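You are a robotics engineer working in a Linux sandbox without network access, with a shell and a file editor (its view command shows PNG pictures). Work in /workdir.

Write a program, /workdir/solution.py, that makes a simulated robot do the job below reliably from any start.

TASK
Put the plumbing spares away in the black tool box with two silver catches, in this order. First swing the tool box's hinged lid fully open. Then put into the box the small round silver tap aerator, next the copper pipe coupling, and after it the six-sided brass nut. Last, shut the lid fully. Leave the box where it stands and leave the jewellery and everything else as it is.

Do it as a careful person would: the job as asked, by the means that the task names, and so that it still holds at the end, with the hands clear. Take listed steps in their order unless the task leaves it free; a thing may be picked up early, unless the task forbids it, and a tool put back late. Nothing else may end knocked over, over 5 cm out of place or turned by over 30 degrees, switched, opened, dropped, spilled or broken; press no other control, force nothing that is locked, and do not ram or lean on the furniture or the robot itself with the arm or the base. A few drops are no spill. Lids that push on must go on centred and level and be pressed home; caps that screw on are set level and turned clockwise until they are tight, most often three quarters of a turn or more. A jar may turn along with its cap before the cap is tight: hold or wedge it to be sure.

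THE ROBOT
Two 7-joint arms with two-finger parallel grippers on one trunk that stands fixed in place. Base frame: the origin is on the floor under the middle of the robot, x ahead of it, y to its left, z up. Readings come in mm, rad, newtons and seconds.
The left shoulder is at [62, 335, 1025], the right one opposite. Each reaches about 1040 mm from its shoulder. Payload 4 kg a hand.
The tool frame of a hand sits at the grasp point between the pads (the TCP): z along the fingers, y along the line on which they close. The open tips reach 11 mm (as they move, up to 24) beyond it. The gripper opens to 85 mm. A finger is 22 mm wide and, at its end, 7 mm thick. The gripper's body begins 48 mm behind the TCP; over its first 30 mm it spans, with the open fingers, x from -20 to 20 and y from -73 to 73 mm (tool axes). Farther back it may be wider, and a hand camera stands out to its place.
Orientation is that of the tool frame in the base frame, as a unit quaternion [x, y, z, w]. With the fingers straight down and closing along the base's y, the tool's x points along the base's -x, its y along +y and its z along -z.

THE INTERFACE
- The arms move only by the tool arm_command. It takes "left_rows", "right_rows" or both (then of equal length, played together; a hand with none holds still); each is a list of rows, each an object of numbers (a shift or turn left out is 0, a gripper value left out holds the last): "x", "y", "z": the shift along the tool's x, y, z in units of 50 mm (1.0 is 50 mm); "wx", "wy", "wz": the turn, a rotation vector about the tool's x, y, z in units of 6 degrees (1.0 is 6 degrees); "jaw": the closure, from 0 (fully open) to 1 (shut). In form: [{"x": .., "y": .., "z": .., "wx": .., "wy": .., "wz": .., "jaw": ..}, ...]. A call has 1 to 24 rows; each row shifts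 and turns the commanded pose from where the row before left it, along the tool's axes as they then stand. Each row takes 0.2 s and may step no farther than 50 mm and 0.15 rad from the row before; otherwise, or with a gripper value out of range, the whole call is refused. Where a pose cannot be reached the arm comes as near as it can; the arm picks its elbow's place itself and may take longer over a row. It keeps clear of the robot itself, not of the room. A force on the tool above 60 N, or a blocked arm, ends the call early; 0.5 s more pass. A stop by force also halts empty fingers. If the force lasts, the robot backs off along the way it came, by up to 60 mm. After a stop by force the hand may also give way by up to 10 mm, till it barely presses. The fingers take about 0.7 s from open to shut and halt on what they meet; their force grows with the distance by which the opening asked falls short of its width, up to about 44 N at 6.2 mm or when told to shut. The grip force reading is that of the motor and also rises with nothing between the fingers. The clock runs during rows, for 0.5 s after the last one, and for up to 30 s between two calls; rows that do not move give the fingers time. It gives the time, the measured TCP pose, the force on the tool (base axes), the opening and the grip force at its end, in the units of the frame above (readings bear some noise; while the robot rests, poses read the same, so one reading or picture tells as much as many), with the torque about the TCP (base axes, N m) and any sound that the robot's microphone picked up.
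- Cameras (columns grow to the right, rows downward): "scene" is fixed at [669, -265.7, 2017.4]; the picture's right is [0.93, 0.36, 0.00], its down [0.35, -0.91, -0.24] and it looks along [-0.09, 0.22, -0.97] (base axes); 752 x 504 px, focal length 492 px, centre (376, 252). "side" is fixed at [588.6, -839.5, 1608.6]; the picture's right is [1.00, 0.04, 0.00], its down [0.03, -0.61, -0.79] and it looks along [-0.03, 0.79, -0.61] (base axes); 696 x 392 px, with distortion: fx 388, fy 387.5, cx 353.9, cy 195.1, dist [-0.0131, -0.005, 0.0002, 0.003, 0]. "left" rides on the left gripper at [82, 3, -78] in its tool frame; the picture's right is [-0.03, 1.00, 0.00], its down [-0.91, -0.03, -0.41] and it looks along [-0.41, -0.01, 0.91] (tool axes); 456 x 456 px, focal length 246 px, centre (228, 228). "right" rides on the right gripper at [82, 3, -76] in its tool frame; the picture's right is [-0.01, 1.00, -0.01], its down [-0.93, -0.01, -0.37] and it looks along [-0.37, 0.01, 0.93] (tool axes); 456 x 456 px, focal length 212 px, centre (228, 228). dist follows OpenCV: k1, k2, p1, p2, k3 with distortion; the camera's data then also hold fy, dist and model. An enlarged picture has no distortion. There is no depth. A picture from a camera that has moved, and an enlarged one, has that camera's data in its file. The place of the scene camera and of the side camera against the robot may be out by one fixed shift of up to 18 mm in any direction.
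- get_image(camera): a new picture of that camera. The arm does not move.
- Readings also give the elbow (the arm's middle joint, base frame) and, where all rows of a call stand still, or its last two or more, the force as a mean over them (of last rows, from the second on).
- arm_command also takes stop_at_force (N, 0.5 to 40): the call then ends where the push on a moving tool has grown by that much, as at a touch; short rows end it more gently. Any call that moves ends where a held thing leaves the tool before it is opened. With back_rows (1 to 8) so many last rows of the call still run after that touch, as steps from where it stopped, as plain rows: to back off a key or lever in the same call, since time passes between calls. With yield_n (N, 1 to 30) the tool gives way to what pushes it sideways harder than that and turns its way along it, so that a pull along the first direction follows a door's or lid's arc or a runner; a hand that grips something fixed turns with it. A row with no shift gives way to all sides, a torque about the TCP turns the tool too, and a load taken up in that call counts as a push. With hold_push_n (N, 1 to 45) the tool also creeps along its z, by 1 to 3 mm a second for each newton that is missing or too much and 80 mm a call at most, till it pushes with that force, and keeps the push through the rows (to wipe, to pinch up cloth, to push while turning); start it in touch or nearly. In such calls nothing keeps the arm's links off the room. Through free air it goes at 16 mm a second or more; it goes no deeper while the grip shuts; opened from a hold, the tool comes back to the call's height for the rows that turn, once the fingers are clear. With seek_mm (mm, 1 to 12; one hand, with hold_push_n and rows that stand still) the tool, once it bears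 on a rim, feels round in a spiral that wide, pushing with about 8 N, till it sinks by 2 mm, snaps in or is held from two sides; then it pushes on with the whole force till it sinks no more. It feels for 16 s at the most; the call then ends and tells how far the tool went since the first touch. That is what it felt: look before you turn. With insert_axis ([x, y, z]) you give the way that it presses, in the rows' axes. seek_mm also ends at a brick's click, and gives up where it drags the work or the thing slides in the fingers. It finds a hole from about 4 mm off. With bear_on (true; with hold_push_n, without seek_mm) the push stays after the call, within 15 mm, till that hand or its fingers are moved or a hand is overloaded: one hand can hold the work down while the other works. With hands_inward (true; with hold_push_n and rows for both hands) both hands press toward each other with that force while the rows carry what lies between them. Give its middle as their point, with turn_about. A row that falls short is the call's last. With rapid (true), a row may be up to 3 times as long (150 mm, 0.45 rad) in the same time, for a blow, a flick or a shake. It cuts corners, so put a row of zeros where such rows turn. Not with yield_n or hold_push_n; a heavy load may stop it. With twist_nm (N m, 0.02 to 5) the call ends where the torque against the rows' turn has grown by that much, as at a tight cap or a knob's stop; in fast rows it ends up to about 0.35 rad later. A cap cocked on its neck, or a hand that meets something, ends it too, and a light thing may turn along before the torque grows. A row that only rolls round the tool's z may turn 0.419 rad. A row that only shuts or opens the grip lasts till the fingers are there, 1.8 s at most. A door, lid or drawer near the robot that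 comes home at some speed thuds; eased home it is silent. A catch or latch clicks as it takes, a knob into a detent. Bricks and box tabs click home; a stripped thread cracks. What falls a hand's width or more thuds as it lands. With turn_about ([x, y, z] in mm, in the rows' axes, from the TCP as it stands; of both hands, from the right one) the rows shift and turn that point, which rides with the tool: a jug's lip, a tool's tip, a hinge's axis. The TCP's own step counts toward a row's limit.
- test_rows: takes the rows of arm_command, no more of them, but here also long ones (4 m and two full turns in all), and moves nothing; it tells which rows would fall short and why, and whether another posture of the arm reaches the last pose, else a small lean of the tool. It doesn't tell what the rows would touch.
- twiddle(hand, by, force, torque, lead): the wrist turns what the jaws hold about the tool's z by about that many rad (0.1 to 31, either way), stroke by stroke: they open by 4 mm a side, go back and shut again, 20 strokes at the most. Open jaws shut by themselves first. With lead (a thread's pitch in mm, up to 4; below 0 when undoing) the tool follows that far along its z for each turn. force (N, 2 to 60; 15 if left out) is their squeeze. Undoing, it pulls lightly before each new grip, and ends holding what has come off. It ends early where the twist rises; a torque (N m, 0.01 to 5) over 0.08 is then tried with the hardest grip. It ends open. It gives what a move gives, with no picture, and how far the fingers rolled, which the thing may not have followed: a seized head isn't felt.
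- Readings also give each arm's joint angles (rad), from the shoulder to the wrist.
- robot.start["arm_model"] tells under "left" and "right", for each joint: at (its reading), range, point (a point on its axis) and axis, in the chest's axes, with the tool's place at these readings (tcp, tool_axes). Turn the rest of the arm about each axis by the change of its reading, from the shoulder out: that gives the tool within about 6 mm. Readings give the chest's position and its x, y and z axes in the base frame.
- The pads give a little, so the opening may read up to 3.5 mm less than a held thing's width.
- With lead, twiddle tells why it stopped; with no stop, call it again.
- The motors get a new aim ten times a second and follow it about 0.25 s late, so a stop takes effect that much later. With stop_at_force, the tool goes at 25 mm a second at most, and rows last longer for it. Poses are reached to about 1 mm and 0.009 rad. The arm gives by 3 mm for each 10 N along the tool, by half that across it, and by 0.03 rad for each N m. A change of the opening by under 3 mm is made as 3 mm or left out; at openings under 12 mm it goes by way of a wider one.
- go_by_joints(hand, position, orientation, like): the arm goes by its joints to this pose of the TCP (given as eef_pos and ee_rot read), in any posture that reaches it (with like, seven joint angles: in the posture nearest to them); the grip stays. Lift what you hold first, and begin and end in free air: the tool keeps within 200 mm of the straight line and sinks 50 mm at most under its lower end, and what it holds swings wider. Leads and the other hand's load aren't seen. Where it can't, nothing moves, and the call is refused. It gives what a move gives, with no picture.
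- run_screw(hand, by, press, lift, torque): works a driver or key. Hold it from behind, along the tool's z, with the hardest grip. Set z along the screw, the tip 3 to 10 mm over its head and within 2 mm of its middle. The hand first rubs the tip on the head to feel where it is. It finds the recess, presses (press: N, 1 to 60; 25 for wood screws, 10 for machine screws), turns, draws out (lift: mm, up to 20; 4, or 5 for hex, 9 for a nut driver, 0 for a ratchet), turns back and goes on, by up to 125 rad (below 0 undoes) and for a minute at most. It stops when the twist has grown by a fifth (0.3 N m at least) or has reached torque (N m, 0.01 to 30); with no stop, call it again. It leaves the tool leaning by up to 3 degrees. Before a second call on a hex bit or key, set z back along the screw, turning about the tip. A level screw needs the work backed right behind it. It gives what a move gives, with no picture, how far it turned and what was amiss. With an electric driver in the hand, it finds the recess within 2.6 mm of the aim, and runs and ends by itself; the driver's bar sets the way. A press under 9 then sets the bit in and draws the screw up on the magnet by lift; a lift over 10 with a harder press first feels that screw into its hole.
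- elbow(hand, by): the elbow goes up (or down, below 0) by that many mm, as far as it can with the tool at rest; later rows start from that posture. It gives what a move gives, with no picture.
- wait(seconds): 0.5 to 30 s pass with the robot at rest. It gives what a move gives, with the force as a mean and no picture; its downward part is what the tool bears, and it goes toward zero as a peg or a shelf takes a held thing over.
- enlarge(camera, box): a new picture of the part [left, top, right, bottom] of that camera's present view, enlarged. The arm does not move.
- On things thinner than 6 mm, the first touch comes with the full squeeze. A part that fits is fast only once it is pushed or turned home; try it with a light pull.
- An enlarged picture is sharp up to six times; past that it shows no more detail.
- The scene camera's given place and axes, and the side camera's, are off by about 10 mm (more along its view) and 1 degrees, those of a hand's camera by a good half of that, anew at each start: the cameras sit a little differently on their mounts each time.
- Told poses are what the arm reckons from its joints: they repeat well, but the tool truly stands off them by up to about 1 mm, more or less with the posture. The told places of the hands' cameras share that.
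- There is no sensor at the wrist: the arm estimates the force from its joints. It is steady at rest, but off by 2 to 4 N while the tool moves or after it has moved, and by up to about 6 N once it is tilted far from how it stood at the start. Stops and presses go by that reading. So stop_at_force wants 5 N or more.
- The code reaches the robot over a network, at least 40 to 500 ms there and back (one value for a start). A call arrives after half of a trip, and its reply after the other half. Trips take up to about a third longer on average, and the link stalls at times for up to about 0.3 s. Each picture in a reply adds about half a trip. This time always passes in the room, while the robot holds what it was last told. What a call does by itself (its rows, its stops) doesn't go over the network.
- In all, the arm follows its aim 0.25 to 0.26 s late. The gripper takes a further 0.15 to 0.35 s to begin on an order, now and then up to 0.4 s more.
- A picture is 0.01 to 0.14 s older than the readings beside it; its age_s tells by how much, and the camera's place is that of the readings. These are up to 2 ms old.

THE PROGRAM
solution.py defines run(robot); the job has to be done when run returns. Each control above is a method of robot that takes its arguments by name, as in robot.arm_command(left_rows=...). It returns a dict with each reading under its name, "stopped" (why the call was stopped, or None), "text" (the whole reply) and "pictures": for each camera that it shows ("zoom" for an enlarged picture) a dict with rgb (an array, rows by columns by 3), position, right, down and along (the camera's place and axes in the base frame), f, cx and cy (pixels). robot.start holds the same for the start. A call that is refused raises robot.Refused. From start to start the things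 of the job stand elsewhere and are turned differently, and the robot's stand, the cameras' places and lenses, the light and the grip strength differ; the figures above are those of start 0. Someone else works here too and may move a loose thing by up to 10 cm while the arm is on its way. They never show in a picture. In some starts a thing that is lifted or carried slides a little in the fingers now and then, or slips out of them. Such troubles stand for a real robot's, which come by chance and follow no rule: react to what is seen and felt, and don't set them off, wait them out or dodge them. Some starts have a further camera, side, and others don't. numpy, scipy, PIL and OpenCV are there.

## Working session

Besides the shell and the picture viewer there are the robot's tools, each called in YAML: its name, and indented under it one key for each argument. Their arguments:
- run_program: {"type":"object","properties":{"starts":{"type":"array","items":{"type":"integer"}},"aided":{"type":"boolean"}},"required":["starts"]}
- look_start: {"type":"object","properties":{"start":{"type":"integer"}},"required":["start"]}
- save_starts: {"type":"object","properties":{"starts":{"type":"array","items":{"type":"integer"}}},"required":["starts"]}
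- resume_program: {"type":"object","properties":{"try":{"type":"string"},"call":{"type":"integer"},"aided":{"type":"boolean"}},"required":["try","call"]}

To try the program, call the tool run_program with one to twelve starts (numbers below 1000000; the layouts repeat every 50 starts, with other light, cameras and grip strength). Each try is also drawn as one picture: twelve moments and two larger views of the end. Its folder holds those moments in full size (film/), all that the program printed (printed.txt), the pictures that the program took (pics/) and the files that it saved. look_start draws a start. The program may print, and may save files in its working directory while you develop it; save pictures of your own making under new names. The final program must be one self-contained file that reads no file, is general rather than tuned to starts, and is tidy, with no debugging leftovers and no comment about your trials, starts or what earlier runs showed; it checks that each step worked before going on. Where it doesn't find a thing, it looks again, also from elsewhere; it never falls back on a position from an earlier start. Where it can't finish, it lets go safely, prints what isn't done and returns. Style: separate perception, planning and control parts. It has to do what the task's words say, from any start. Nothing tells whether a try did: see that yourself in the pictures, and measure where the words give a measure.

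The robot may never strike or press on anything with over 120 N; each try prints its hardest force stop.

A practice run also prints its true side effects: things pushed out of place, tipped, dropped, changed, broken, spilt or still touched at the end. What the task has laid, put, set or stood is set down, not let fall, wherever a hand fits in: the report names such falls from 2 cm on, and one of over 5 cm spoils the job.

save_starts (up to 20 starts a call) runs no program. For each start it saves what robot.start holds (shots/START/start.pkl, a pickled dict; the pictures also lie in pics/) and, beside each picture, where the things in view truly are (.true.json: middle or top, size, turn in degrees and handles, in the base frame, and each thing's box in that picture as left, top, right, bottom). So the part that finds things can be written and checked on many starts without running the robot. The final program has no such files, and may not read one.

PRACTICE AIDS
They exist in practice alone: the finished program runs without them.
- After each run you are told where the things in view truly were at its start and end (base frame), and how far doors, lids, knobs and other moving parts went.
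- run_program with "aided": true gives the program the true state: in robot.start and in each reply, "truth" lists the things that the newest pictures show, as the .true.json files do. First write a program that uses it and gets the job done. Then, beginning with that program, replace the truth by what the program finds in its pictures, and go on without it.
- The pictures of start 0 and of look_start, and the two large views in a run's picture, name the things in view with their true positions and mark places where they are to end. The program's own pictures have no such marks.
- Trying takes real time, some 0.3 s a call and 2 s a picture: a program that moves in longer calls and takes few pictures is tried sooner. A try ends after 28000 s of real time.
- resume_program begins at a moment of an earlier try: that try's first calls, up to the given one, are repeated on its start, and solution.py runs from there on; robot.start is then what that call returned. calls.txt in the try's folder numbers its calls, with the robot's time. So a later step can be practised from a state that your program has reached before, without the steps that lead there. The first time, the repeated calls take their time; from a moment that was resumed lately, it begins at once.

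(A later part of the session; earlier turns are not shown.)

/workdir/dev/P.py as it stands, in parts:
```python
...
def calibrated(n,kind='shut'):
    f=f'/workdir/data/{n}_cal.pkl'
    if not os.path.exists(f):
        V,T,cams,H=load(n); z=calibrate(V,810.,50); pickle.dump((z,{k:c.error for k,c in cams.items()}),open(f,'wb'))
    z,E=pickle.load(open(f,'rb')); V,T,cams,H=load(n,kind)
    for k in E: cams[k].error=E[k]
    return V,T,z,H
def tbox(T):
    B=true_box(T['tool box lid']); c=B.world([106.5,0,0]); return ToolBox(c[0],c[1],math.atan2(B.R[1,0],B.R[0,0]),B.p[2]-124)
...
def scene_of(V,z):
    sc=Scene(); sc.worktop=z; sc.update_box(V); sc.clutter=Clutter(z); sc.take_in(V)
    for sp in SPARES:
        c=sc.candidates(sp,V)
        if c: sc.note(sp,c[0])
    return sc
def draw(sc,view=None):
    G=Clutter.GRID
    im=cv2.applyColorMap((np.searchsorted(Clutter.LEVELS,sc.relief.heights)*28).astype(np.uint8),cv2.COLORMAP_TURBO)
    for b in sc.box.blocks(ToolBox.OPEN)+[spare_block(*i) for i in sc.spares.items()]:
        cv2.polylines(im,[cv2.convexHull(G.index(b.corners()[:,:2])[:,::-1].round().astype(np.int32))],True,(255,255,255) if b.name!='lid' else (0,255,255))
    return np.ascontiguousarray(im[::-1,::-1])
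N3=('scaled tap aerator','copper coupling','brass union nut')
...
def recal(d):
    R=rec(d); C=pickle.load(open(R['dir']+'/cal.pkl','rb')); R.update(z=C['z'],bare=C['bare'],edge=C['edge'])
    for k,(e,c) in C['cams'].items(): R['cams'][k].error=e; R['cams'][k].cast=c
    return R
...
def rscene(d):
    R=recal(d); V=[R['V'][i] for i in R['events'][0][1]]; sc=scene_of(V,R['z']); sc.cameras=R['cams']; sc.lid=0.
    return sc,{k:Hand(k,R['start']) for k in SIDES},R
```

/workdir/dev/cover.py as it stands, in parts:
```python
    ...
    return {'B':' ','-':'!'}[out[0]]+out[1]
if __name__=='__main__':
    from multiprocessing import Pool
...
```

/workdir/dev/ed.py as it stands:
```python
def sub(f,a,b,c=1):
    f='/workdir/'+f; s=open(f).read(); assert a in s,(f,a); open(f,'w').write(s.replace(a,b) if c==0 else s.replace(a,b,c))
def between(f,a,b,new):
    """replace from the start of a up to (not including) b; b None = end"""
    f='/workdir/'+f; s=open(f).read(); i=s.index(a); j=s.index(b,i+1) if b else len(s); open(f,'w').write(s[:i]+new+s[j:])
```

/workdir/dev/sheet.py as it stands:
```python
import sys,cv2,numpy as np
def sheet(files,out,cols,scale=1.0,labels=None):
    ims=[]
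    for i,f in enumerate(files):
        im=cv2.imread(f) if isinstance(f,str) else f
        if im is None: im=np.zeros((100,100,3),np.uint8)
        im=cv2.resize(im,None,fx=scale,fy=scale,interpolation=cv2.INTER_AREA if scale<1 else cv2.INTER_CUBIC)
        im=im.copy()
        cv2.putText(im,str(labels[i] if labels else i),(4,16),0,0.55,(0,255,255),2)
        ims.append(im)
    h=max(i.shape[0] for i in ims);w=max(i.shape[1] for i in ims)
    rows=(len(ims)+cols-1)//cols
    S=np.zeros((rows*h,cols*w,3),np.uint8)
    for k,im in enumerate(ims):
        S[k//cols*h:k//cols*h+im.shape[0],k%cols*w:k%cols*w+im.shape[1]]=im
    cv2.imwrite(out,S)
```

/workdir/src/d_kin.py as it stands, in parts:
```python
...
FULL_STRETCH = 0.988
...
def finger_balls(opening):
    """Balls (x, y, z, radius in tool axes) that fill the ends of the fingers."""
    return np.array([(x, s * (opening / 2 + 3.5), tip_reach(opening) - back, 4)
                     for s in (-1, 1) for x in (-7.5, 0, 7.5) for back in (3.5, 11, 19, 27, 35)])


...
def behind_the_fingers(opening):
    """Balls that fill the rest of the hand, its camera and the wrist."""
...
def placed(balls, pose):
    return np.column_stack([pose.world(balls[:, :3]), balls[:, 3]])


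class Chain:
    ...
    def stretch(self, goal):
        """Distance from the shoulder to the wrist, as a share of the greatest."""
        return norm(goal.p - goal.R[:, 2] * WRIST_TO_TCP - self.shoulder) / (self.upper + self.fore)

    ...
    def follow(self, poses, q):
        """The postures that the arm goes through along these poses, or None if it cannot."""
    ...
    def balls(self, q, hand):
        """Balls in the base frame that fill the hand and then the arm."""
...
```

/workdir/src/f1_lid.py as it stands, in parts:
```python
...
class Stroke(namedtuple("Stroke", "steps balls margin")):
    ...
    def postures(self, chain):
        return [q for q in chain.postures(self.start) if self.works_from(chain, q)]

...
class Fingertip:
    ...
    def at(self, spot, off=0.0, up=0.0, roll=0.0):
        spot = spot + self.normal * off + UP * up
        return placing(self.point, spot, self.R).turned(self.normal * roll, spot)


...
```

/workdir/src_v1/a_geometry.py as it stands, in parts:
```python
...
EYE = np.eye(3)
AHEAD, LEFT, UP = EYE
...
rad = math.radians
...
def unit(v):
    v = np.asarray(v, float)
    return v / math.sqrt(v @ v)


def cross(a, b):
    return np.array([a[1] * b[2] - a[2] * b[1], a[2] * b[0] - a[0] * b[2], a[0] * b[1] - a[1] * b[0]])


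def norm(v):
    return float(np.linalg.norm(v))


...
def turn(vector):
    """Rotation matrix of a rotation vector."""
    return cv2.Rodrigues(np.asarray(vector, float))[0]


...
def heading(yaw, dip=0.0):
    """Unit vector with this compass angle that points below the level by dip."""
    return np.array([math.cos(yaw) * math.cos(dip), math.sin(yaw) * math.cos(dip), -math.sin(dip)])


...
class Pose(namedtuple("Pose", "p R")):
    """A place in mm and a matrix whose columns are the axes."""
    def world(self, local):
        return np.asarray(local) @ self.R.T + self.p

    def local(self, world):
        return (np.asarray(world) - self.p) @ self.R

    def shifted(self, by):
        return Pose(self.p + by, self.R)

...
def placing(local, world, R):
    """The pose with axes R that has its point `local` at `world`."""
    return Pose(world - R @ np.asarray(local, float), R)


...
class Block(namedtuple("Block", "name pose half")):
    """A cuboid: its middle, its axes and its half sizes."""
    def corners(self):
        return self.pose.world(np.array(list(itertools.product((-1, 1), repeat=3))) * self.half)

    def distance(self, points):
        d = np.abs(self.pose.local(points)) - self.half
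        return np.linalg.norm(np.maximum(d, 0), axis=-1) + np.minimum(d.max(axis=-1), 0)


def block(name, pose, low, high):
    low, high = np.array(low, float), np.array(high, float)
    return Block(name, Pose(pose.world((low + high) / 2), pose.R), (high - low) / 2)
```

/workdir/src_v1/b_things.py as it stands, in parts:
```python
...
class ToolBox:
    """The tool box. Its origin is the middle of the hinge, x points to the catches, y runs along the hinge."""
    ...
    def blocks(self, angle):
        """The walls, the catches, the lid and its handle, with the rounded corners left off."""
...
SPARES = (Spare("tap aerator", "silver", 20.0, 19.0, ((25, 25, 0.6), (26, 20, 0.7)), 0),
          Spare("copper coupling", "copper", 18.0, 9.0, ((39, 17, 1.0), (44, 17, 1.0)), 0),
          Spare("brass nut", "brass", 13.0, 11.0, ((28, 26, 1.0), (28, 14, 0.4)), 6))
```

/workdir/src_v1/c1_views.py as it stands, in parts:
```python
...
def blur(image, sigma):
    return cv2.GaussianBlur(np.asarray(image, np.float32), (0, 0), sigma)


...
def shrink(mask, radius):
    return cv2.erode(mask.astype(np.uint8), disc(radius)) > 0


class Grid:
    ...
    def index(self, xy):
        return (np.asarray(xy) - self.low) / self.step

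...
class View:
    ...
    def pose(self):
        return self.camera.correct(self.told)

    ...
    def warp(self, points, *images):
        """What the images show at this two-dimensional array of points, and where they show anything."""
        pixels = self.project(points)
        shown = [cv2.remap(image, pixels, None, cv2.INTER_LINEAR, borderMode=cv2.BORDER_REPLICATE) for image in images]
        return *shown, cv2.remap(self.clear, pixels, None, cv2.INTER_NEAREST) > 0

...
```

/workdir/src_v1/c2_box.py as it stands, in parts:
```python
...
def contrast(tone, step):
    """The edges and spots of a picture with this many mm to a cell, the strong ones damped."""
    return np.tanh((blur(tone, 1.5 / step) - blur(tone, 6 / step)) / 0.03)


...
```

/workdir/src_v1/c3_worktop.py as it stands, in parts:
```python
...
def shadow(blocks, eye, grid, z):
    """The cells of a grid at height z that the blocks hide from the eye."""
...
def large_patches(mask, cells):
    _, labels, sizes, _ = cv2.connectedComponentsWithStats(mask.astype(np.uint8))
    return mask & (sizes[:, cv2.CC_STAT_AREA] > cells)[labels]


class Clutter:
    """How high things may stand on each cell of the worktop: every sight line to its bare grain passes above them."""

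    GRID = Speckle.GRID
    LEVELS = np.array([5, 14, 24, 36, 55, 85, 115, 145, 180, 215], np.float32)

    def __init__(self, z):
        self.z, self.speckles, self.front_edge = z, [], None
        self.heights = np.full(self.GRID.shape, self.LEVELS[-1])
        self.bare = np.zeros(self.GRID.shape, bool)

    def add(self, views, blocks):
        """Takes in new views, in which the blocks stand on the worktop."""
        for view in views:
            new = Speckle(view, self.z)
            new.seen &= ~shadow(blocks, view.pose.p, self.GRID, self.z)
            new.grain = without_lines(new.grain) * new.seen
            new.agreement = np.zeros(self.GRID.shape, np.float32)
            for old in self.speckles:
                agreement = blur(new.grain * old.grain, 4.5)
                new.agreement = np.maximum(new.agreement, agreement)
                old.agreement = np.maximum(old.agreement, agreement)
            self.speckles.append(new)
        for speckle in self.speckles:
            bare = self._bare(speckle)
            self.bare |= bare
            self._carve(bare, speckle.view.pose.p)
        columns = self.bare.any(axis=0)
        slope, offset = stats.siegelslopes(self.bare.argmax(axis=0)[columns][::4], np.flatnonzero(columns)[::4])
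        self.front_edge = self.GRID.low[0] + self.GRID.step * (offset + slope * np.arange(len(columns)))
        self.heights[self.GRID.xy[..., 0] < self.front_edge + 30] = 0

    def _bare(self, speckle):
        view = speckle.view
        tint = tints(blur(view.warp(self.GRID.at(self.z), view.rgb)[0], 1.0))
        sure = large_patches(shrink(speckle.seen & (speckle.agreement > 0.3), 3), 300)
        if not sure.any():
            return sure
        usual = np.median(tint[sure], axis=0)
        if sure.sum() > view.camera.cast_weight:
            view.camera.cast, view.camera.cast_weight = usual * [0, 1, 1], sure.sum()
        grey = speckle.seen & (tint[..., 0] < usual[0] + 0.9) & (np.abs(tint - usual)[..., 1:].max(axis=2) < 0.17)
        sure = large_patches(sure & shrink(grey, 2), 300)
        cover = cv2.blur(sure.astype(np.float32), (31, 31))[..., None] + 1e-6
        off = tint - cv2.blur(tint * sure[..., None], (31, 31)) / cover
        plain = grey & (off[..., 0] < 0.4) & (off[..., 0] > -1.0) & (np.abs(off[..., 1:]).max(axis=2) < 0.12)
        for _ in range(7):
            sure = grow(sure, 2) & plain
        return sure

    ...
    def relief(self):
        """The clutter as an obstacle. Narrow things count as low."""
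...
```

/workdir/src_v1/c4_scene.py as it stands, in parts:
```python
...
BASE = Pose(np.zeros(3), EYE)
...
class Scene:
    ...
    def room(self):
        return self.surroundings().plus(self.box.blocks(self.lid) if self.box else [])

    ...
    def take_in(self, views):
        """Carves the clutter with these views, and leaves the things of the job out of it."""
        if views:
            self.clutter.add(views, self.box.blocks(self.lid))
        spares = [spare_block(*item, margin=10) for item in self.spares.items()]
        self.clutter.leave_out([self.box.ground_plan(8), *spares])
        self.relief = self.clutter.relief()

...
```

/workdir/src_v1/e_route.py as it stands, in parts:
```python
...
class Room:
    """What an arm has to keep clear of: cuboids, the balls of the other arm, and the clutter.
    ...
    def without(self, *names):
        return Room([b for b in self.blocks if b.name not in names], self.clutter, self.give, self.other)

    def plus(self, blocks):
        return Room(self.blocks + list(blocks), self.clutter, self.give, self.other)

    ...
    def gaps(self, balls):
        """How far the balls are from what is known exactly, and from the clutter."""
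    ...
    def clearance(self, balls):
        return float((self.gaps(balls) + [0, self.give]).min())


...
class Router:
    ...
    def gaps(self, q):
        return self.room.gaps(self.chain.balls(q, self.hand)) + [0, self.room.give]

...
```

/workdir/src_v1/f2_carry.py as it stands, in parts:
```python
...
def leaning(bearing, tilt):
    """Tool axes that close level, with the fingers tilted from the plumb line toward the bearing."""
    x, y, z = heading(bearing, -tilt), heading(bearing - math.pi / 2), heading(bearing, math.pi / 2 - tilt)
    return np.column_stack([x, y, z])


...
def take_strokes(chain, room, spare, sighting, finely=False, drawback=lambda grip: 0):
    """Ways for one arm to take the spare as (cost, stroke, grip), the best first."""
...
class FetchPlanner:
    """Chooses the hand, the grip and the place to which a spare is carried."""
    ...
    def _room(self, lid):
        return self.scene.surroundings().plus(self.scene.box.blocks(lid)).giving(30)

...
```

```bash
cd /workdir/dev && export OMP_NUM_THREADS=1 OPENBLAS_NUM_THREADS=1 && cat > t329.py <<'E'
from P import *
sc,H,R=rscene('048_start329'); sc.take_in(R['V'][9:17])
T=R['T'][16]
for k,t in T.items():
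    if 'steril' in k or 'ultra' in k: print(k,{a:t[a] for a in t if a not in('name','box')})
sp=SPARES[2]; pl=FetchPlanner(sc,list(H.values())); room=pl._room(0.).without(sp.name)
L=list(take_strokes(H['right'].chain,room,sp,sc.spares[sp],True))
print(len(L))
t=T['UV steriliser']; S=Block('s',Pose(np.array(t['centre']),turn(UP*rad(t['yaw']))),np.array(t['size'])/2)
rows=[]
for c,s,g in L:
    b=placed(behind_the_fingers(g.opening),g.pose); q=s.postures(H['right'].chain)[0]
    qs=H['right'].chain.follow([p for p,_ in s.steps],q)
    B=[H['right'].chain.balls(q,behind_the_fingers(g.opening)) for q in qs]
    G=np.array([room.gaps(b) for b in B]).min(0); d=S.distance(B[-1][:,:3])-B[-1][:,3]
    rows.append((round(c),g.tilt,round(math.degrees(math.atan2(g.pose.R[1,2],g.pose.R[0,2]))),round(math.degrees(math.asin(g.pose.R[2,1]))),room.gaps(b).round(1).tolist(),G.round(1).tolist(),round(d.min(),1),g.pose.local(B[-1][d.argmin(),:3]).round().tolist()))
for r in rows[:14]: print(r)
print()
for r in sorted(rows,key=lambda r:-r[5][1])[:14]: print(r)
im=draw(sc); G=Clutter.GRID; im=np.ascontiguousarray(im[::-1,::-1])
cv2.polylines(im,[cv2.convexHull(G.index(S.corners()[:,:2])[:,::-1].round().astype(np.int32))],True,(0,0,0))
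i,j=G.index(np.array([850,-120])).astype(int); r=int(250/G.step)
a=cv2.resize(im[i-r:i+r,j-r:j+r][::-1,::-1],(456,456),interpolation=cv2.INTER_NEAREST)
cv2.imwrite('o.png',np.hstack([a]+[R['shots'][k]['pic']['rgb'][:,:,::-1] for k in (13,11)]))
E
python3 t329.py
```

```text
UV steriliser door {'centre': [911.0, -163.0, 903.0], 'handles': [[882.0, -252.0, 907.0]], 'moves': 'turns', 'axis': [0.0, 0.0, -1.0], 'pivot': [910.0, -42.0, 817.0], 'now': 0.0, 'shut_open': [0.0, 105.0]}
UV steriliser {'centre': [1017.0, -194.0, 902.0], 'size': [300.0, 200.0, 170.0], 'yaw': -91.0, 'tilt': 0, 'foot_top_z': [817.0, 987.0]}
UV steriliser start button {'centre': [912.0, -310.0, 867.0], 'handles': [[910.0, -310.0, 867.0]], 'moves': 'slides', 'axis': [1.0, -0.02, 0.0], 'now': -0.0, 'shut_open': [0.0, 2.0]}
10
(54, 66, 65, 0, [3.6, -5.0], [3.6, -5.0], np.float64(-8.7), [9.0, 58.0, -67.0])
(62, 66, 66, 9, [3.4, -3.8], [3.4, -3.8], np.float64(-7.4), [-9.0, 58.0, -67.0])
(69, 60, 65, 0, [4.2, -4.6], [4.2, -4.6], np.float64(-8.0), [9.0, 58.0, -67.0])
(69, 66, 65, 0, [5.1, -2.2], [5.1, -2.2], np.float64(-6.2), [9.0, 58.0, -67.0])
(70, 60, 66, -9, [3.9, -9.0], [3.8, -9.0], np.float64(-11.3), [9.0, 58.0, -67.0])
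(71, 66, 64, -9, [3.7, -6.1], [3.7, -6.6], np.float64(-8.0), [9.0, 58.0, -67.0])
(74, 60, 65, 9, [2.8, -1.0], [2.8, -1.0], np.float64(-5.7), [9.0, 58.0, -67.0])
(74, 66, 66, 9, [6.0, -1.0], [6.0, -1.0], np.float64(-5.4), [-9.0, 58.0, -67.0])
(81, 60, 66, -9, [5.4, -2.6], [5.4, -2.6], np.float64(-8.2), [9.0, 58.0, -67.0])
(82, 66, 64, -9, [5.6, -1.2], [5.6, -1.2], np.float64(-5.0), [9.0, 58.0, -67.0])

(74, 60, 65, 9, [2.8, -1.0], [2.8, -1.0], np.float64(-5.7), [9.0, 58.0, -67.0])
(74, 66, 66, 9, [6.0, -1.0], [6.0, -1.0], np.float64(-5.4), [-9.0, 58.0, -67.0])
(82, 66, 64, -9, [5.6, -1.2], [5.6, -1.2], np.float64(-5.0), [9.0, 58.0, -67.0])
(69, 66, 65, 0, [5.1, -2.2], [5.1, -2.2], np.float64(-6.2), [9.0, 58.0, -67.0])
(81, 60, 66, -9, [5.4, -2.6], [5.4, -2.6], np.float64(-8.2), [9.0, 58.0, -67.0])
(62, 66, 66, 9, [3.4, -3.8], [3.4, -3.8], np.float64(-7.4), [-9.0, 58.0, -67.0])
(69, 60, 65, 0, [4.2, -4.6], [4.2, -4.6], np.float64(-8.0), [9.0, 58.0, -67.0])
(54, 66, 65, 0, [3.6, -5.0], [3.6, -5.0], np.float64(-8.7), [9.0, 58.0, -67.0])
(71, 66, 64, -9, [3.7, -6.1], [3.7, -6.6], np.float64(-8.0), [9.0, 58.0, -67.0])
(70, 60, 66, -9, [3.9, -9.0], [3.8, -9.0], np.float64(-11.3), [9.0, 58.0, -67.0])
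```

View /workdir/dev/o.png

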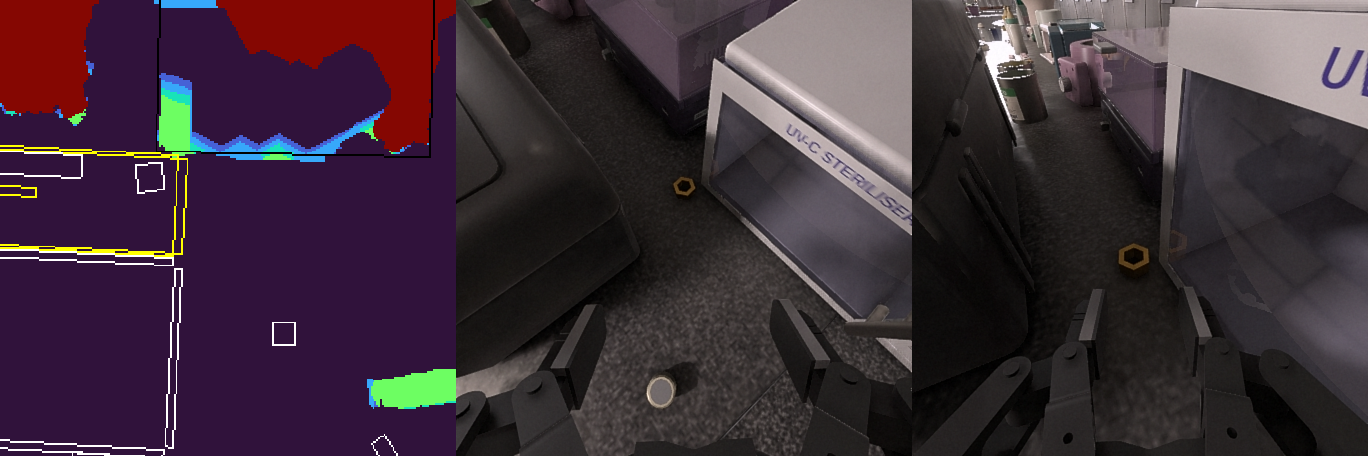

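```bash
cd /workdir/dev && export OMP_NUM_THREADS=1 OPENBLAS_NUM_THREADS=1 && sed -n '/^class Speckle/,/^def /p' ../src/c1_views.py && cat > t329b.py <<'E'
from P import *
sc,H,R=rscene('048_start329')
t=R['T'][16]['UV steriliser']; S=Block('s',Pose(np.array(t['centre']),turn(UP*rad(t['yaw']))),np.array(t['size'])/2)
m=shrink(shadow([S],UP*1e7,Clutter.GRID,sc.worktop),3)
print('survey',(sc.clutter.heights[m]<140).mean().round(3))
for i in range(9,22):
    v=R['V'][i]; sc.take_in([v]); print(i,R['shots'][i]['side'],v.pose.p.round(),'nearest earlier eye %.0f'%min(norm(v.pose.p-o.pose.p) for o in R['V'][:i]),(sc.clutter.heights[m]<140).mean().round(3))
V,T,z,H=calibrated(51)
print([k for k in T])
E
python3 t329b.py
```

```text
class Speckle:
    """The grain of the worktop as one view shows it, laid flat."""

    GRID = Grid(*WORK_AREA, 2.0)

    def __init__(self, view, z):
        self.view, self.z = view, z
        tone, self.seen = view.warp(self.GRID.at(z), view.tone)
        grain = blur(tone, 0.8) - blur(tone, 2.5)
        self.grain = grain / np.sqrt(blur(grain * grain, 4) + 1e-5) * self.seen

    def matches(self, other, reach, half=16):
        """Pairs of sight lines, each in its camera's frame, that meet the same patch of grain."""
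        both, pairs = shrink(self.seen & other.seen, half / 2), []
        span = round(reach / self.GRID.step)
        padded = np.pad(other.grain, span)
        for i, j in itertools.product(*(range(half, n - half, 24) for n in self.GRID.shape)):
            if both[i, j]:
                fit = cv2.matchTemplate(padded[i - half:i + half + 2 * span, j - half:j + half + 2 * span],
                                        self.grain[i - half:i + half, j - half:j + half], cv2.TM_CCORR_NORMED)
                peak = lone_peak(fit)
                if peak is not None:
                    pairs.append([[*self.GRID.place((i, j)), self.z], [*self.GRID.place(peak - span + (i, j)), self.z]])
        pairs = np.reshape(pairs, (-1, 2, 3))
        return self.view.pose.local(pairs[:, 0]), other.view.pose.local(pairs[:, 1])


def lone_peak(fit):
survey 0.015
9 left [ 811.    1. 1167.] nearest earlier eye 238 0.015
10 left [ 757.  148. 1219.] nearest earlier eye 166 0.015
11 right [ 841. -152.  984.] nearest earlier eye 240 0.015
12 right [ 838. -152.  986.] nearest earlier eye 3 0.299
13 right [ 785. -155. 1093.] nearest earlier eye 120 0.299
14 right [ 792.  -69. 1203.] nearest earlier eye 81 0.302
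15 right [ 793. -147. 1076.] nearest earlier eye 20 0.588
16 right [ 798.  -67. 1183.] nearest earlier eye 20 0.59
17 right [ 835. -156.  985.] nearest earlier eye 5 0.597
18 right [ 833. -158.  985.] nearest earlier eye 2 0.599
19 right [ 785. -156. 1094.] nearest earlier eye 1 0.665
20 right [ 792.  -69. 1202.] nearest earlier eye 1 0.666
21 right [ 793. -147. 1075.] nearest earlier eye 1 0.68
['tool box lid', 'scaled tap aerator', 'copper coupling', 'brass union nut', 'tin of wax', 'gilt brooch', 'silver bangle', 'descaling tablet', 'tool box', 'weekly pill box Thursday lid', 'weekly pill box Tuesday lid', 'weekly pill box Wednesday lid', 'weekly pill box Monday lid', 'weekly pill box Friday lid', 'weekly pill box Saturday lid', 'weekly pill box', 'weekly pill box Sunday lid', 'UV steriliser start button', 'rechargeable cell', 'UV steriliser door']
```

```bash
cd /workdir/dev && export OMP_NUM_THREADS=1 OPENBLAS_NUM_THREADS=1 && python3 - <<'E'
from ed import *
sub('src/c3_worktop.py','''            for old in self.speckles:
                agreement = blur(new.grain * old.grain, 4.5)
                new.agreement = np.maximum(new.agreement, agreement)
                old.agreement = np.maximum(old.agreement, agreement)
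''','''            for old in self.speckles:
                if norm(old.view.pose.p - view.pose.p) > self.LEAST_BASELINE:
                    agreement = blur(new.grain * old.grain, 4.5)
                    new.agreement = np.maximum(new.agreement, agreement)
                    old.agreement = np.maximum(old.agreement, agreement)
''')
sub('src/c3_worktop.py','''180, 215], np.float32)
''','''180, 215], np.float32)
    LEAST_BASELINE = 65.0
''')
E
python3 t329b.py | head -14 | tail -4
cat > tbase.py <<'E'
from P import *
def one(d):
    out=[d]
    R=recal(d); V=[R['V'][i] for i in R['events'][0][1]]; T=R['T'][-1]
    for base in (-1,65):
        Clutter.LEAST_BASELINE=base
        sc=scene_of(V,R['z']); bad=[]
        for k,t in T.items():
            if 'size' in t and t['size'][2]>60 and k!='tool box' and 'yaw' in t:
                S=Block('s',Pose(np.array(t['centre']),turn(UP*rad(t['yaw']))),np.array(t['size'])/2*.7)
                m=shadow([S],UP*1e7,Clutter.GRID,sc.worktop)
                if m.sum()>50:
                    f=(sc.relief.heights[m]<t['size'][2]*.6).mean()
                    if f>0.1: bad.append('%s %.2f'%(k,f))
        out.append((int(sc.clutter.bare.sum()/1000),len(sc.spares),bad))
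    return out
from multiprocessing import Pool
cv2.setNumThreads(1)
D=sorted(os.path.basename(os.path.dirname(f)) for f in glob.glob('/workdir/runs/*/cal.pkl'))
with Pool(2) as p:
    for r in p.imap(one,D[::2]): print(*r,flush=True)
E
timeout 570 python3 tbase.py
```

```text
18 right [ 833. -158.  985.] nearest earlier eye 2 0.242
19 right [ 785. -156. 1094.] nearest earlier eye 1 0.242
20 right [ 792.  -69. 1202.] nearest earlier eye 1 0.245
21 right [ 793. -147. 1075.] nearest earlier eye 1 0.246
036_start100 (110, 3, ['tin of wax 0.31']) (110, 3, ['tin of wax 0.31'])
036_start55 (127, 3, ['tin of wax 0.47']) (127, 3, ['tin of wax 0.47'])
037_start115 (120, 3, ['tin of wax 0.22']) (120, 3, ['tin of wax 0.22'])
037_start56 (132, 3, ['tin of wax 0.45']) (132, 3, ['tin of wax 0.45'])
037_start60 (128, 3, ['tin of wax 0.43', 'bandage roll 1.00']) (128, 3, ['tin of wax 0.43', 'bandage roll 1.00'])
038_start107 (127, 3, ['tin of wax 0.55']) (127, 3, ['tin of wax 0.55'])
038_start129 (123, 3, []) (123, 3, [])
038_start59 (119, 3, ['tin of wax 0.25']) (119, 3, ['tin of wax 0.25'])multiprocessing.pool.RemoteTraceback: 
"""
Traceback (most recent call last):
  File "/workdir/dev/tbase.py", line 9, in one
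    if 'size' in t and t['size'][2]>60 and k!='tool box' and 'yaw' in t:
                       ~~~~~~~~~^^^
IndexError: list index out of range
"""

The above exception was the direct cause of the following exception:

Traceback (most recent call last):
  File "/workdir/dev/tbase.py", line 21, in <module>
    for r in p.imap(one,D[::2]): print(*r,flush=True)
             ~~~~~~^^^^^^^^^^^^
IndexError: list index out of range
```

```bash
cd /workdir/dev && export OMP_NUM_THREADS=1 OPENBLAS_NUM_THREADS=1 && cat >> t329b.py <<'E'
G=Clutter.GRID; i,j=G.index(np.array([920,-140])).astype(int); r=int(200/G.step); ims=[]
for n,s in enumerate(sc.clutter.speckles):
    b=sc.clutter._bare(s)
    if (b&m).sum()>30:
        print(n,(b&m).sum())
        im=np.clip(s.view.warp(G.at(sc.worktop),s.view.rgb)[0]*1.8,0,255).astype(np.uint8)[:,:,::-1].copy()
        im[b&~shrink(b,1)]=(0,255,0)
        cv2.polylines(im,[cv2.convexHull(G.index(S.corners()[:,:2])[:,::-1].round().astype(np.int32))],True,(0,0,255))
        ims.append(cv2.resize(im[i-r:i+r,j-r:j+r][::-1,::-1],(330,330)))
im=np.ascontiguousarray(draw(sc)[::-1,::-1]); ims=ims[:3]+[cv2.resize(im[i-r:i+r,j-r:j+r][::-1,::-1],(330,330))]
cv2.imwrite('o.png',np.hstack(ims))
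E
python3 t329b.py | grep -v "^\['"
```

```text
survey 0.015
9 left [ 811.    1. 1167.] nearest earlier eye 238 0.015
10 left [ 757.  148. 1219.] nearest earlier eye 166 0.015
11 right [ 841. -152.  984.] nearest earlier eye 240 0.015
12 right [ 838. -152.  986.] nearest earlier eye 3 0.015
13 right [ 785. -155. 1093.] nearest earlier eye 120 0.015
14 right [ 792.  -69. 1203.] nearest earlier eye 81 0.018
15 right [ 793. -147. 1076.] nearest earlier eye 20 0.242
16 right [ 798.  -67. 1183.] nearest earlier eye 20 0.242
17 right [ 835. -156.  985.] nearest earlier eye 5 0.242
18 right [ 833. -158.  985.] nearest earlier eye 2 0.242
19 right [ 785. -156. 1094.] nearest earlier eye 1 0.242
20 right [ 792.  -69. 1202.] nearest earlier eye 1 0.245
21 right [ 793. -147. 1075.] nearest earlier eye 1 0.246
0 128
4 2424
7 98
14 44
20 63
```

View /workdir/dev/o.png

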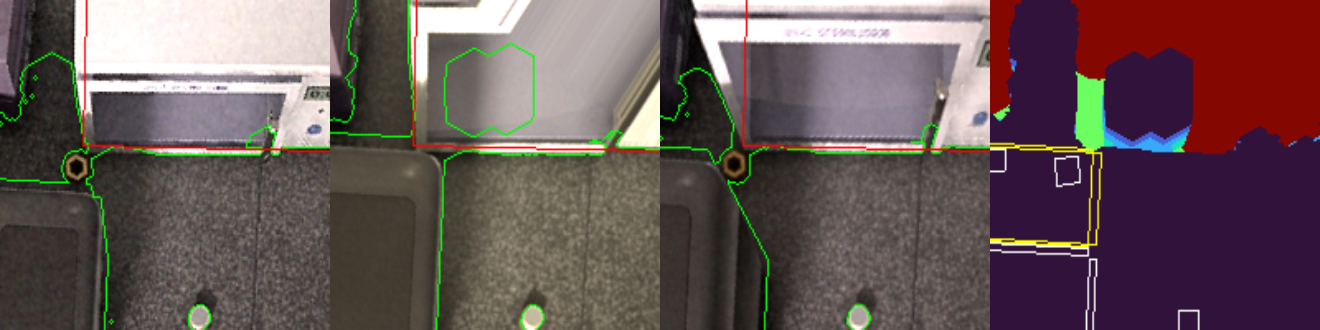

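```bash
cd /workdir/dev && export OMP_NUM_THREADS=1 OPENBLAS_NUM_THREADS=1 && cat > tamp.py <<'E'
from P import *
def one(d):
    R=recal(d); idx=R['events'][0][1]; V=[R['V'][i] for i in idx]; T=R['T'][-1]; sc=scene_of(V,R['z']); sc.lid=0.
    more=[v for v,s in list(zip(R['V'],R['shots']))[len(idx):] if s['phase']=='survey'][:10]
    sc.take_in(more)
    if 'UV steriliser' not in T: return d,None
    t=T['UV steriliser']; S=Block('s',Pose(np.array(t['centre']),turn(UP*rad(t['yaw']))),np.array(t['size'])/2); G=Clutter.GRID
    m=shrink(shadow([S],UP*1e7,G,sc.worktop),3); out=[]; P=[]
    for n,s in enumerate(sc.clutter.speckles):
        b=sc.clutter._bare(s)
        if b.sum()<500: continue
        tone,_=s.view.warp(G.at(sc.worktop),s.view.tone); g=blur(tone,.8)-blur(tone,2.5); a=np.sqrt(blur(g*g,4)); med=np.median(a[b&~m])
        P.append(np.percentile(a[b&~m],[1,5,15])/med)
        if (b&m).sum()>400: out.append((n,int((b&m).sum()),(np.percentile(a[b&m],[20,50,80])/med).round(2).tolist()))
    return d,(sc.clutter.heights[m]<140).mean().round(2),np.median(P,0).round(2),np.min(P,0).round(2),out
from multiprocessing import Pool
cv2.setNumThreads(1)
D=sorted(os.path.basename(os.path.dirname(f)) for f in glob.glob('/workdir/runs/*/cal.pkl'))[::-1]
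with Pool(2) as p:
    for r in p.imap(one,D[:30]): print(*r,flush=True)
E
timeout 570 python3 tamp.py
```

```text
048_start339 None
048_start329 0.24 [0.46 0.61 0.69] [0.25 0.43 0.55] [(4, 2390, [0.1, 0.17, 0.44])]
048_start326 0.0 [0.5  0.6  0.73] [0.34 0.45 0.62] []
043_start79 0.01 [0.51 0.59 0.74] [0.23 0.47 0.63] []
043_start229 0.21 [0.48 0.62 0.74] [0.24 0.49 0.58] [(7, 2168, [0.08, 0.13, 0.33])]
043_start215 0.01 [0.42 0.62 0.78] [0.34 0.51 0.72] []
043_start177 0.01 [0.63 0.72 0.81] [0.54 0.68 0.78] []
043_start176 0.0 [0.47 0.57 0.72] [0.37 0.49 0.6 ] []
042_start179 0.0 [0.53 0.66 0.78] [0.27 0.62 0.73] []
040_start76 0.01 [0.48 0.56 0.71] [0.4  0.5  0.61] []
040_start75 None
040_start73 0.0 [0.54 0.64 0.76] [0.45 0.52 0.7 ] []
040_start72 0.0 [0.55 0.64 0.77] [0.4  0.54 0.66] []
040_start71 None
040_start62 0.02 [0.47 0.59 0.75] [0.28 0.38 0.64] []
040_start53 0.02 [0.47 0.64 0.78] [0.26 0.5  0.75] []
040_start115 0.02 [0.37 0.66 0.79] [0.27 0.46 0.71] []
040_start110 None
040_start107 0.0 [0.56 0.68 0.8 ] [0.46 0.6  0.75] []
039_start70 0.0 [0.66 0.74 0.84] [0.5  0.66 0.78] []
039_start69 None
039_start68 0.01 [0.49 0.58 0.72] [0.41 0.53 0.63] []
039_start67 0.01 [0.48 0.64 0.78] [0.4  0.53 0.69] []
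039_start64 None
039_start63 0.01 [0.55 0.66 0.78] [0.42 0.5  0.69] []
039_start62 0.02 [0.45 0.6  0.75] [0.28 0.39 0.66] []
039_start52 0.02 [0.46 0.59 0.76] [0.3  0.48 0.69] []
038_start78 0.01 [0.46 0.63 0.78] [0.33 0.53 0.72] []
038_start76 0.01 [0.46 0.56 0.7 ] [0.33 0.42 0.54] []
038_start74 0.0 [0.53 0.6  0.74] [0.39 0.5  0.69] []
```

```bash
cd /workdir/dev && export OMP_NUM_THREADS=1 OPENBLAS_NUM_THREADS=1 && python3 - <<'E'
from ed import *
sub('src/c1_views.py','''        self.grain = grain / np.sqrt(blur(grain * grain, 4) + 1e-5) * self.seen
''','''        self.contrast = np.sqrt(blur(grain * grain, 4) + 1e-5)
        self.grain = grain / self.contrast * self.seen
''')
sub('src/c3_worktop.py','''        sure = large_patches(sure & shrink(grey, 2), 300)
''','''        grainy = speckle.contrast > 0.35 * np.median(speckle.contrast[sure])
        sure = large_patches(sure & grainy & shrink(grey, 2), 300)
''')
E
python3 t329b.py | sed -n '12,14p'
cat > trake.py <<'E'
from P import *
def blk(t): return Block('s',Pose(np.array(t['centre']),turn(UP*rad(t['yaw']))),np.array(t['size'])/2)
def setup(n):
    if n==29:
        sc,H,R=rscene('048_start329'); T=R['T'][16]; sp=SPARES[2]
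    else:
        V,T,z,H=calibrated(51); sc=scene_of(V,z); sp=SPARES[1]; sc.box=tbox(T); sc.worktop=sc.box.worktop
    d=T['UV steriliser door']; piv=np.array(d['pivot']); a=unit((np.array(d['centre'])-piv)*[1,1,0]); f=cross(UP,a)
    S=block('s',Pose(piv,np.column_stack([f,-a,UP])),(-3,-300,0),(208,2,170))
    Hd=block('h',Pose(np.array(d['handles'][0]),EYE),(-6,-6,-50),(25,6,50))
    t=T[N3[SPARES.index(sp)]]; print(n,piv,a,d['handles'],t['centre'])
    return sc,H,sp,np.array(t['centre']),[S,Hd]
if __name__=='__main__':
  for n,lid in ((29,0.),(1,0.),(1,ToolBox.OPEN)):
    sc,H,sp,c,B=setup(n); room=Room(B+sc.box.blocks(lid)); floor=block('w',BASE,(400,-2000,0),(1500,2000,sc.worktop)); r2=room.plus([floor])
    corners=np.array([(x,y,24.2) for x in (-11,11) for y in (-7,7)])
    for beyond in (0,18):
      res=[]
      for b,tilt,roll in itertools.product(range(-90,91,5),range(10,81,5),range(-180,180,10)):
        R=leaning(rad(b),rad(tilt))@turn([0,0,rad(roll)]); low=corners[(corners@R[2]).argmin()]
        pose=placing((0,0,24.2),c+heading(rad(b))*beyond,R); pose=pose.shifted(UP*(c[2]+(sp.height/2 if not beyond else 0)-pose.world(low)[2]))
        for k,h in H.items():
            if h.chain.stretch(pose)<FULL_STRETCH:
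                g=min(room.clearance(placed(finger_balls(0),pose)),r2.clearance(placed(behind_the_fingers(0),pose)))
                if g>-15:
                    for q in h.chain.postures(pose): res.append((round(min(g,r2.clearance(h.chain.balls(q,behind_the_fingers(0)))),1),k,b,tilt,roll))
      print(' lid',round(lid),'beyond',beyond,sorted(set(res))[::-1][:6])
E
python3 trake.py
```

```text
19 right [ 785. -156. 1094.] nearest earlier eye 1 0.019
20 right [ 792.  -69. 1202.] nearest earlier eye 1 0.021
21 right [ 793. -147. 1075.] nearest earlier eye 1 0.021
29 [910. -42. 817.] [ 0.01 -1.    0.  ] [[882.0, -252.0, 907.0]] [888.0, -35.0, 823.0]
 lid 0 beyond 0 [(9.2, 'right', 60, 60, -120), (9.1, 'right', 60, 55, -120), (9.0, 'right', 60, 50, -120), (8.9, 'right', 60, 55, -130), (8.7, 'right', 60, 50, -130), (8.6, 'right', 65, 60, -130)]
 lid 0 beyond 18 [(6.9, 'right', 60, 60, -130), (6.0, 'right', 60, 55, -130), (5.1, 'right', 55, 50, -140), (4.0, 'right', 55, 45, -140), (3.0, 'right', 60, 55, -140), (2.8, 'right', 65, 60, -130)]
1 [ 918. -116.  815.] [-0.01 -1.    0.  ] [[886.0, -325.0, 905.0]] [866.0, -148.0, 825.0]
 lid 0 beyond 0 [(-12.0, 'right', 70, 75, 120), (-14.3, 'right', 70, 75, 110), (-14.3, 'right', 70, 70, 120), (-14.4, 'right', 70, 75, 100), (-14.6, 'right', 70, 70, 110), (-14.9, 'right', 70, 70, 130)]
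 lid 0 beyond 18 []
1 [ 918. -116.  815.] [-0.01 -1.    0.  ] [[886.0, -325.0, 905.0]] [866.0, -148.0, 825.0]
 lid 2 beyond 0 [(-12.0, 'right', 70, 75, 120), (-14.3, 'right', 70, 75, 110), (-14.3, 'right', 70, 70, 120), (-14.4, 'right', 70, 75, 100), (-14.4, 'right', 25, 45, 40), (-14.4, 'right', 25, 45, -140)]
 lid 2 beyond 18 []
```

```bash
cd /workdir/runs && for d in 043_start229 043_start179 043_start79; do echo $d; grep -B1 -A4 'carry brass' $d/detail.txt | grep -v '^cand\|^--' | sed 's/l \[[^]]*\] f\[[^]]*\] w[0-9.]* //' | cut -c1-110 | head -19; done
```

```text
043_start229
  t129 r [ 860 -108  879] f[ 0 -2 -2] w37.6
carry brass nut right 60 60  26 37 11
  t132 r [868 -84 865] f[ 0  0 -2] w37.6 stopped in row 8 (right hand): the force on the tool changed by as mu
  t133 r [ 859 -107  880] f[ 0 -2 -1] w37.6
take False 37.6
  t169 r [ 859 -106  878] f[ 0 -2 -2] w38.3
carry brass nut right 67 60  27 38 11
  t172 r [870 -82 864] f[ 0 -2 -2] w38.3 stopped in row 9 (right hand): the force on the tool changed by as mu
  t174 r [ 859 -108  878] f[ 0  0 -2] w38.3
take False 38.3
  t205 r [ 859 -112  869] f[ 0 -2 -1] w38.3
carry brass nut right 74 66  28 39 11
  t208 r [873 -77 853] f[ 0 -1 -3] w38.3 stopped in row 11 (right hand): the force on the tool changed by as m
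  t210 r [ 859 -114  871] f[ 0 -1 -1] w38.3
take False 38.3
  t242 r [ 858 -107  878] f[-1 -2 -2] w39.3
carry brass nut right 62 60  28 39 11
  t246 r [881 -55 846] f[-1 -1 -2] w39.3 stopped in row 16 (right hand): the force on the tool changed by as m
  t248 r [ 857 -108  878] f[ 0 -2 -2] w39.3
043_start179
  t126 r [ 854 -108  868] f[ 1  3 -2] w40.8
carry brass nut right 58 66  29 40 11
  t130 r [882 -46 839] f[-3  0 -1] w40.5
  t131 r [882 -46 838] f[ 1  2 -1] w27.9
  t133 r [ 854 -108  869] f[ 0  3 -2] w27.9
  t298 r [ 786 -263  915] f[0 1 0] w46.5
carry brass nut right 2 24  26 46 11
  t302 r [ 817 -259  846] f[-2  1  1] w46.5
  t304 r [ 817 -259  846] f[-2  2  0] w27.9
  t306 r [ 787 -263  914] f[-1  2 -4] w27.9
043_start79
  t118 r [ 856 -108  870] f[ 2 -2  2] w39.2
carry brass nut right 60 66  28 39 11
  t120 r [869 -77 855] f[ 2 -2  2] w39.2 stopped in row 10 (right hand): the force on the tool changed by as m
  t122 r [ 857 -108  870] f[ 2 -1  1] w39.2
take False 39.2
  t165 r [ 858 -109  870] f[ 3 -1  2] w37.5
carry brass nut right 56 66  26 37 11
  t168 r [871 -79 856] f[ 3 -1  2] w37.5 stopped in row 10 (right hand): the force on the tool changed by as m
  t169 r [ 859 -110  870] f[ 2 -1  1] w37.5
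take False 37.5
  t217 r [ 854 -107  870] f[ 4 -2  2] w38.4 right hand out of reach, approached as far as the arm can: row 1
carry brass nut right 58 66  27 38 11
  t220 r [876 -63 848] f[ 3 -1  2] w38.1 stopped in row 14 (right hand): the force on the tool changed by as m
  t222 r [ 855 -107  871] f[ 1 -2  2] w38.4
take False 38.4
  t261 r [ 856 -108  871] f[ 3 -2  2] w38.1 right hand out of reach, approached as far as the arm can: row 1
carry brass nut right 68 66  27 38 11
  t264 r [880 -53 844] f[ 2 -2  1] w38.1 stopped in row 16 (right hand): the force on the tool changed by as m
  t266 r [ 858 -108  870] f[ 2 -2  2] w38.1
```

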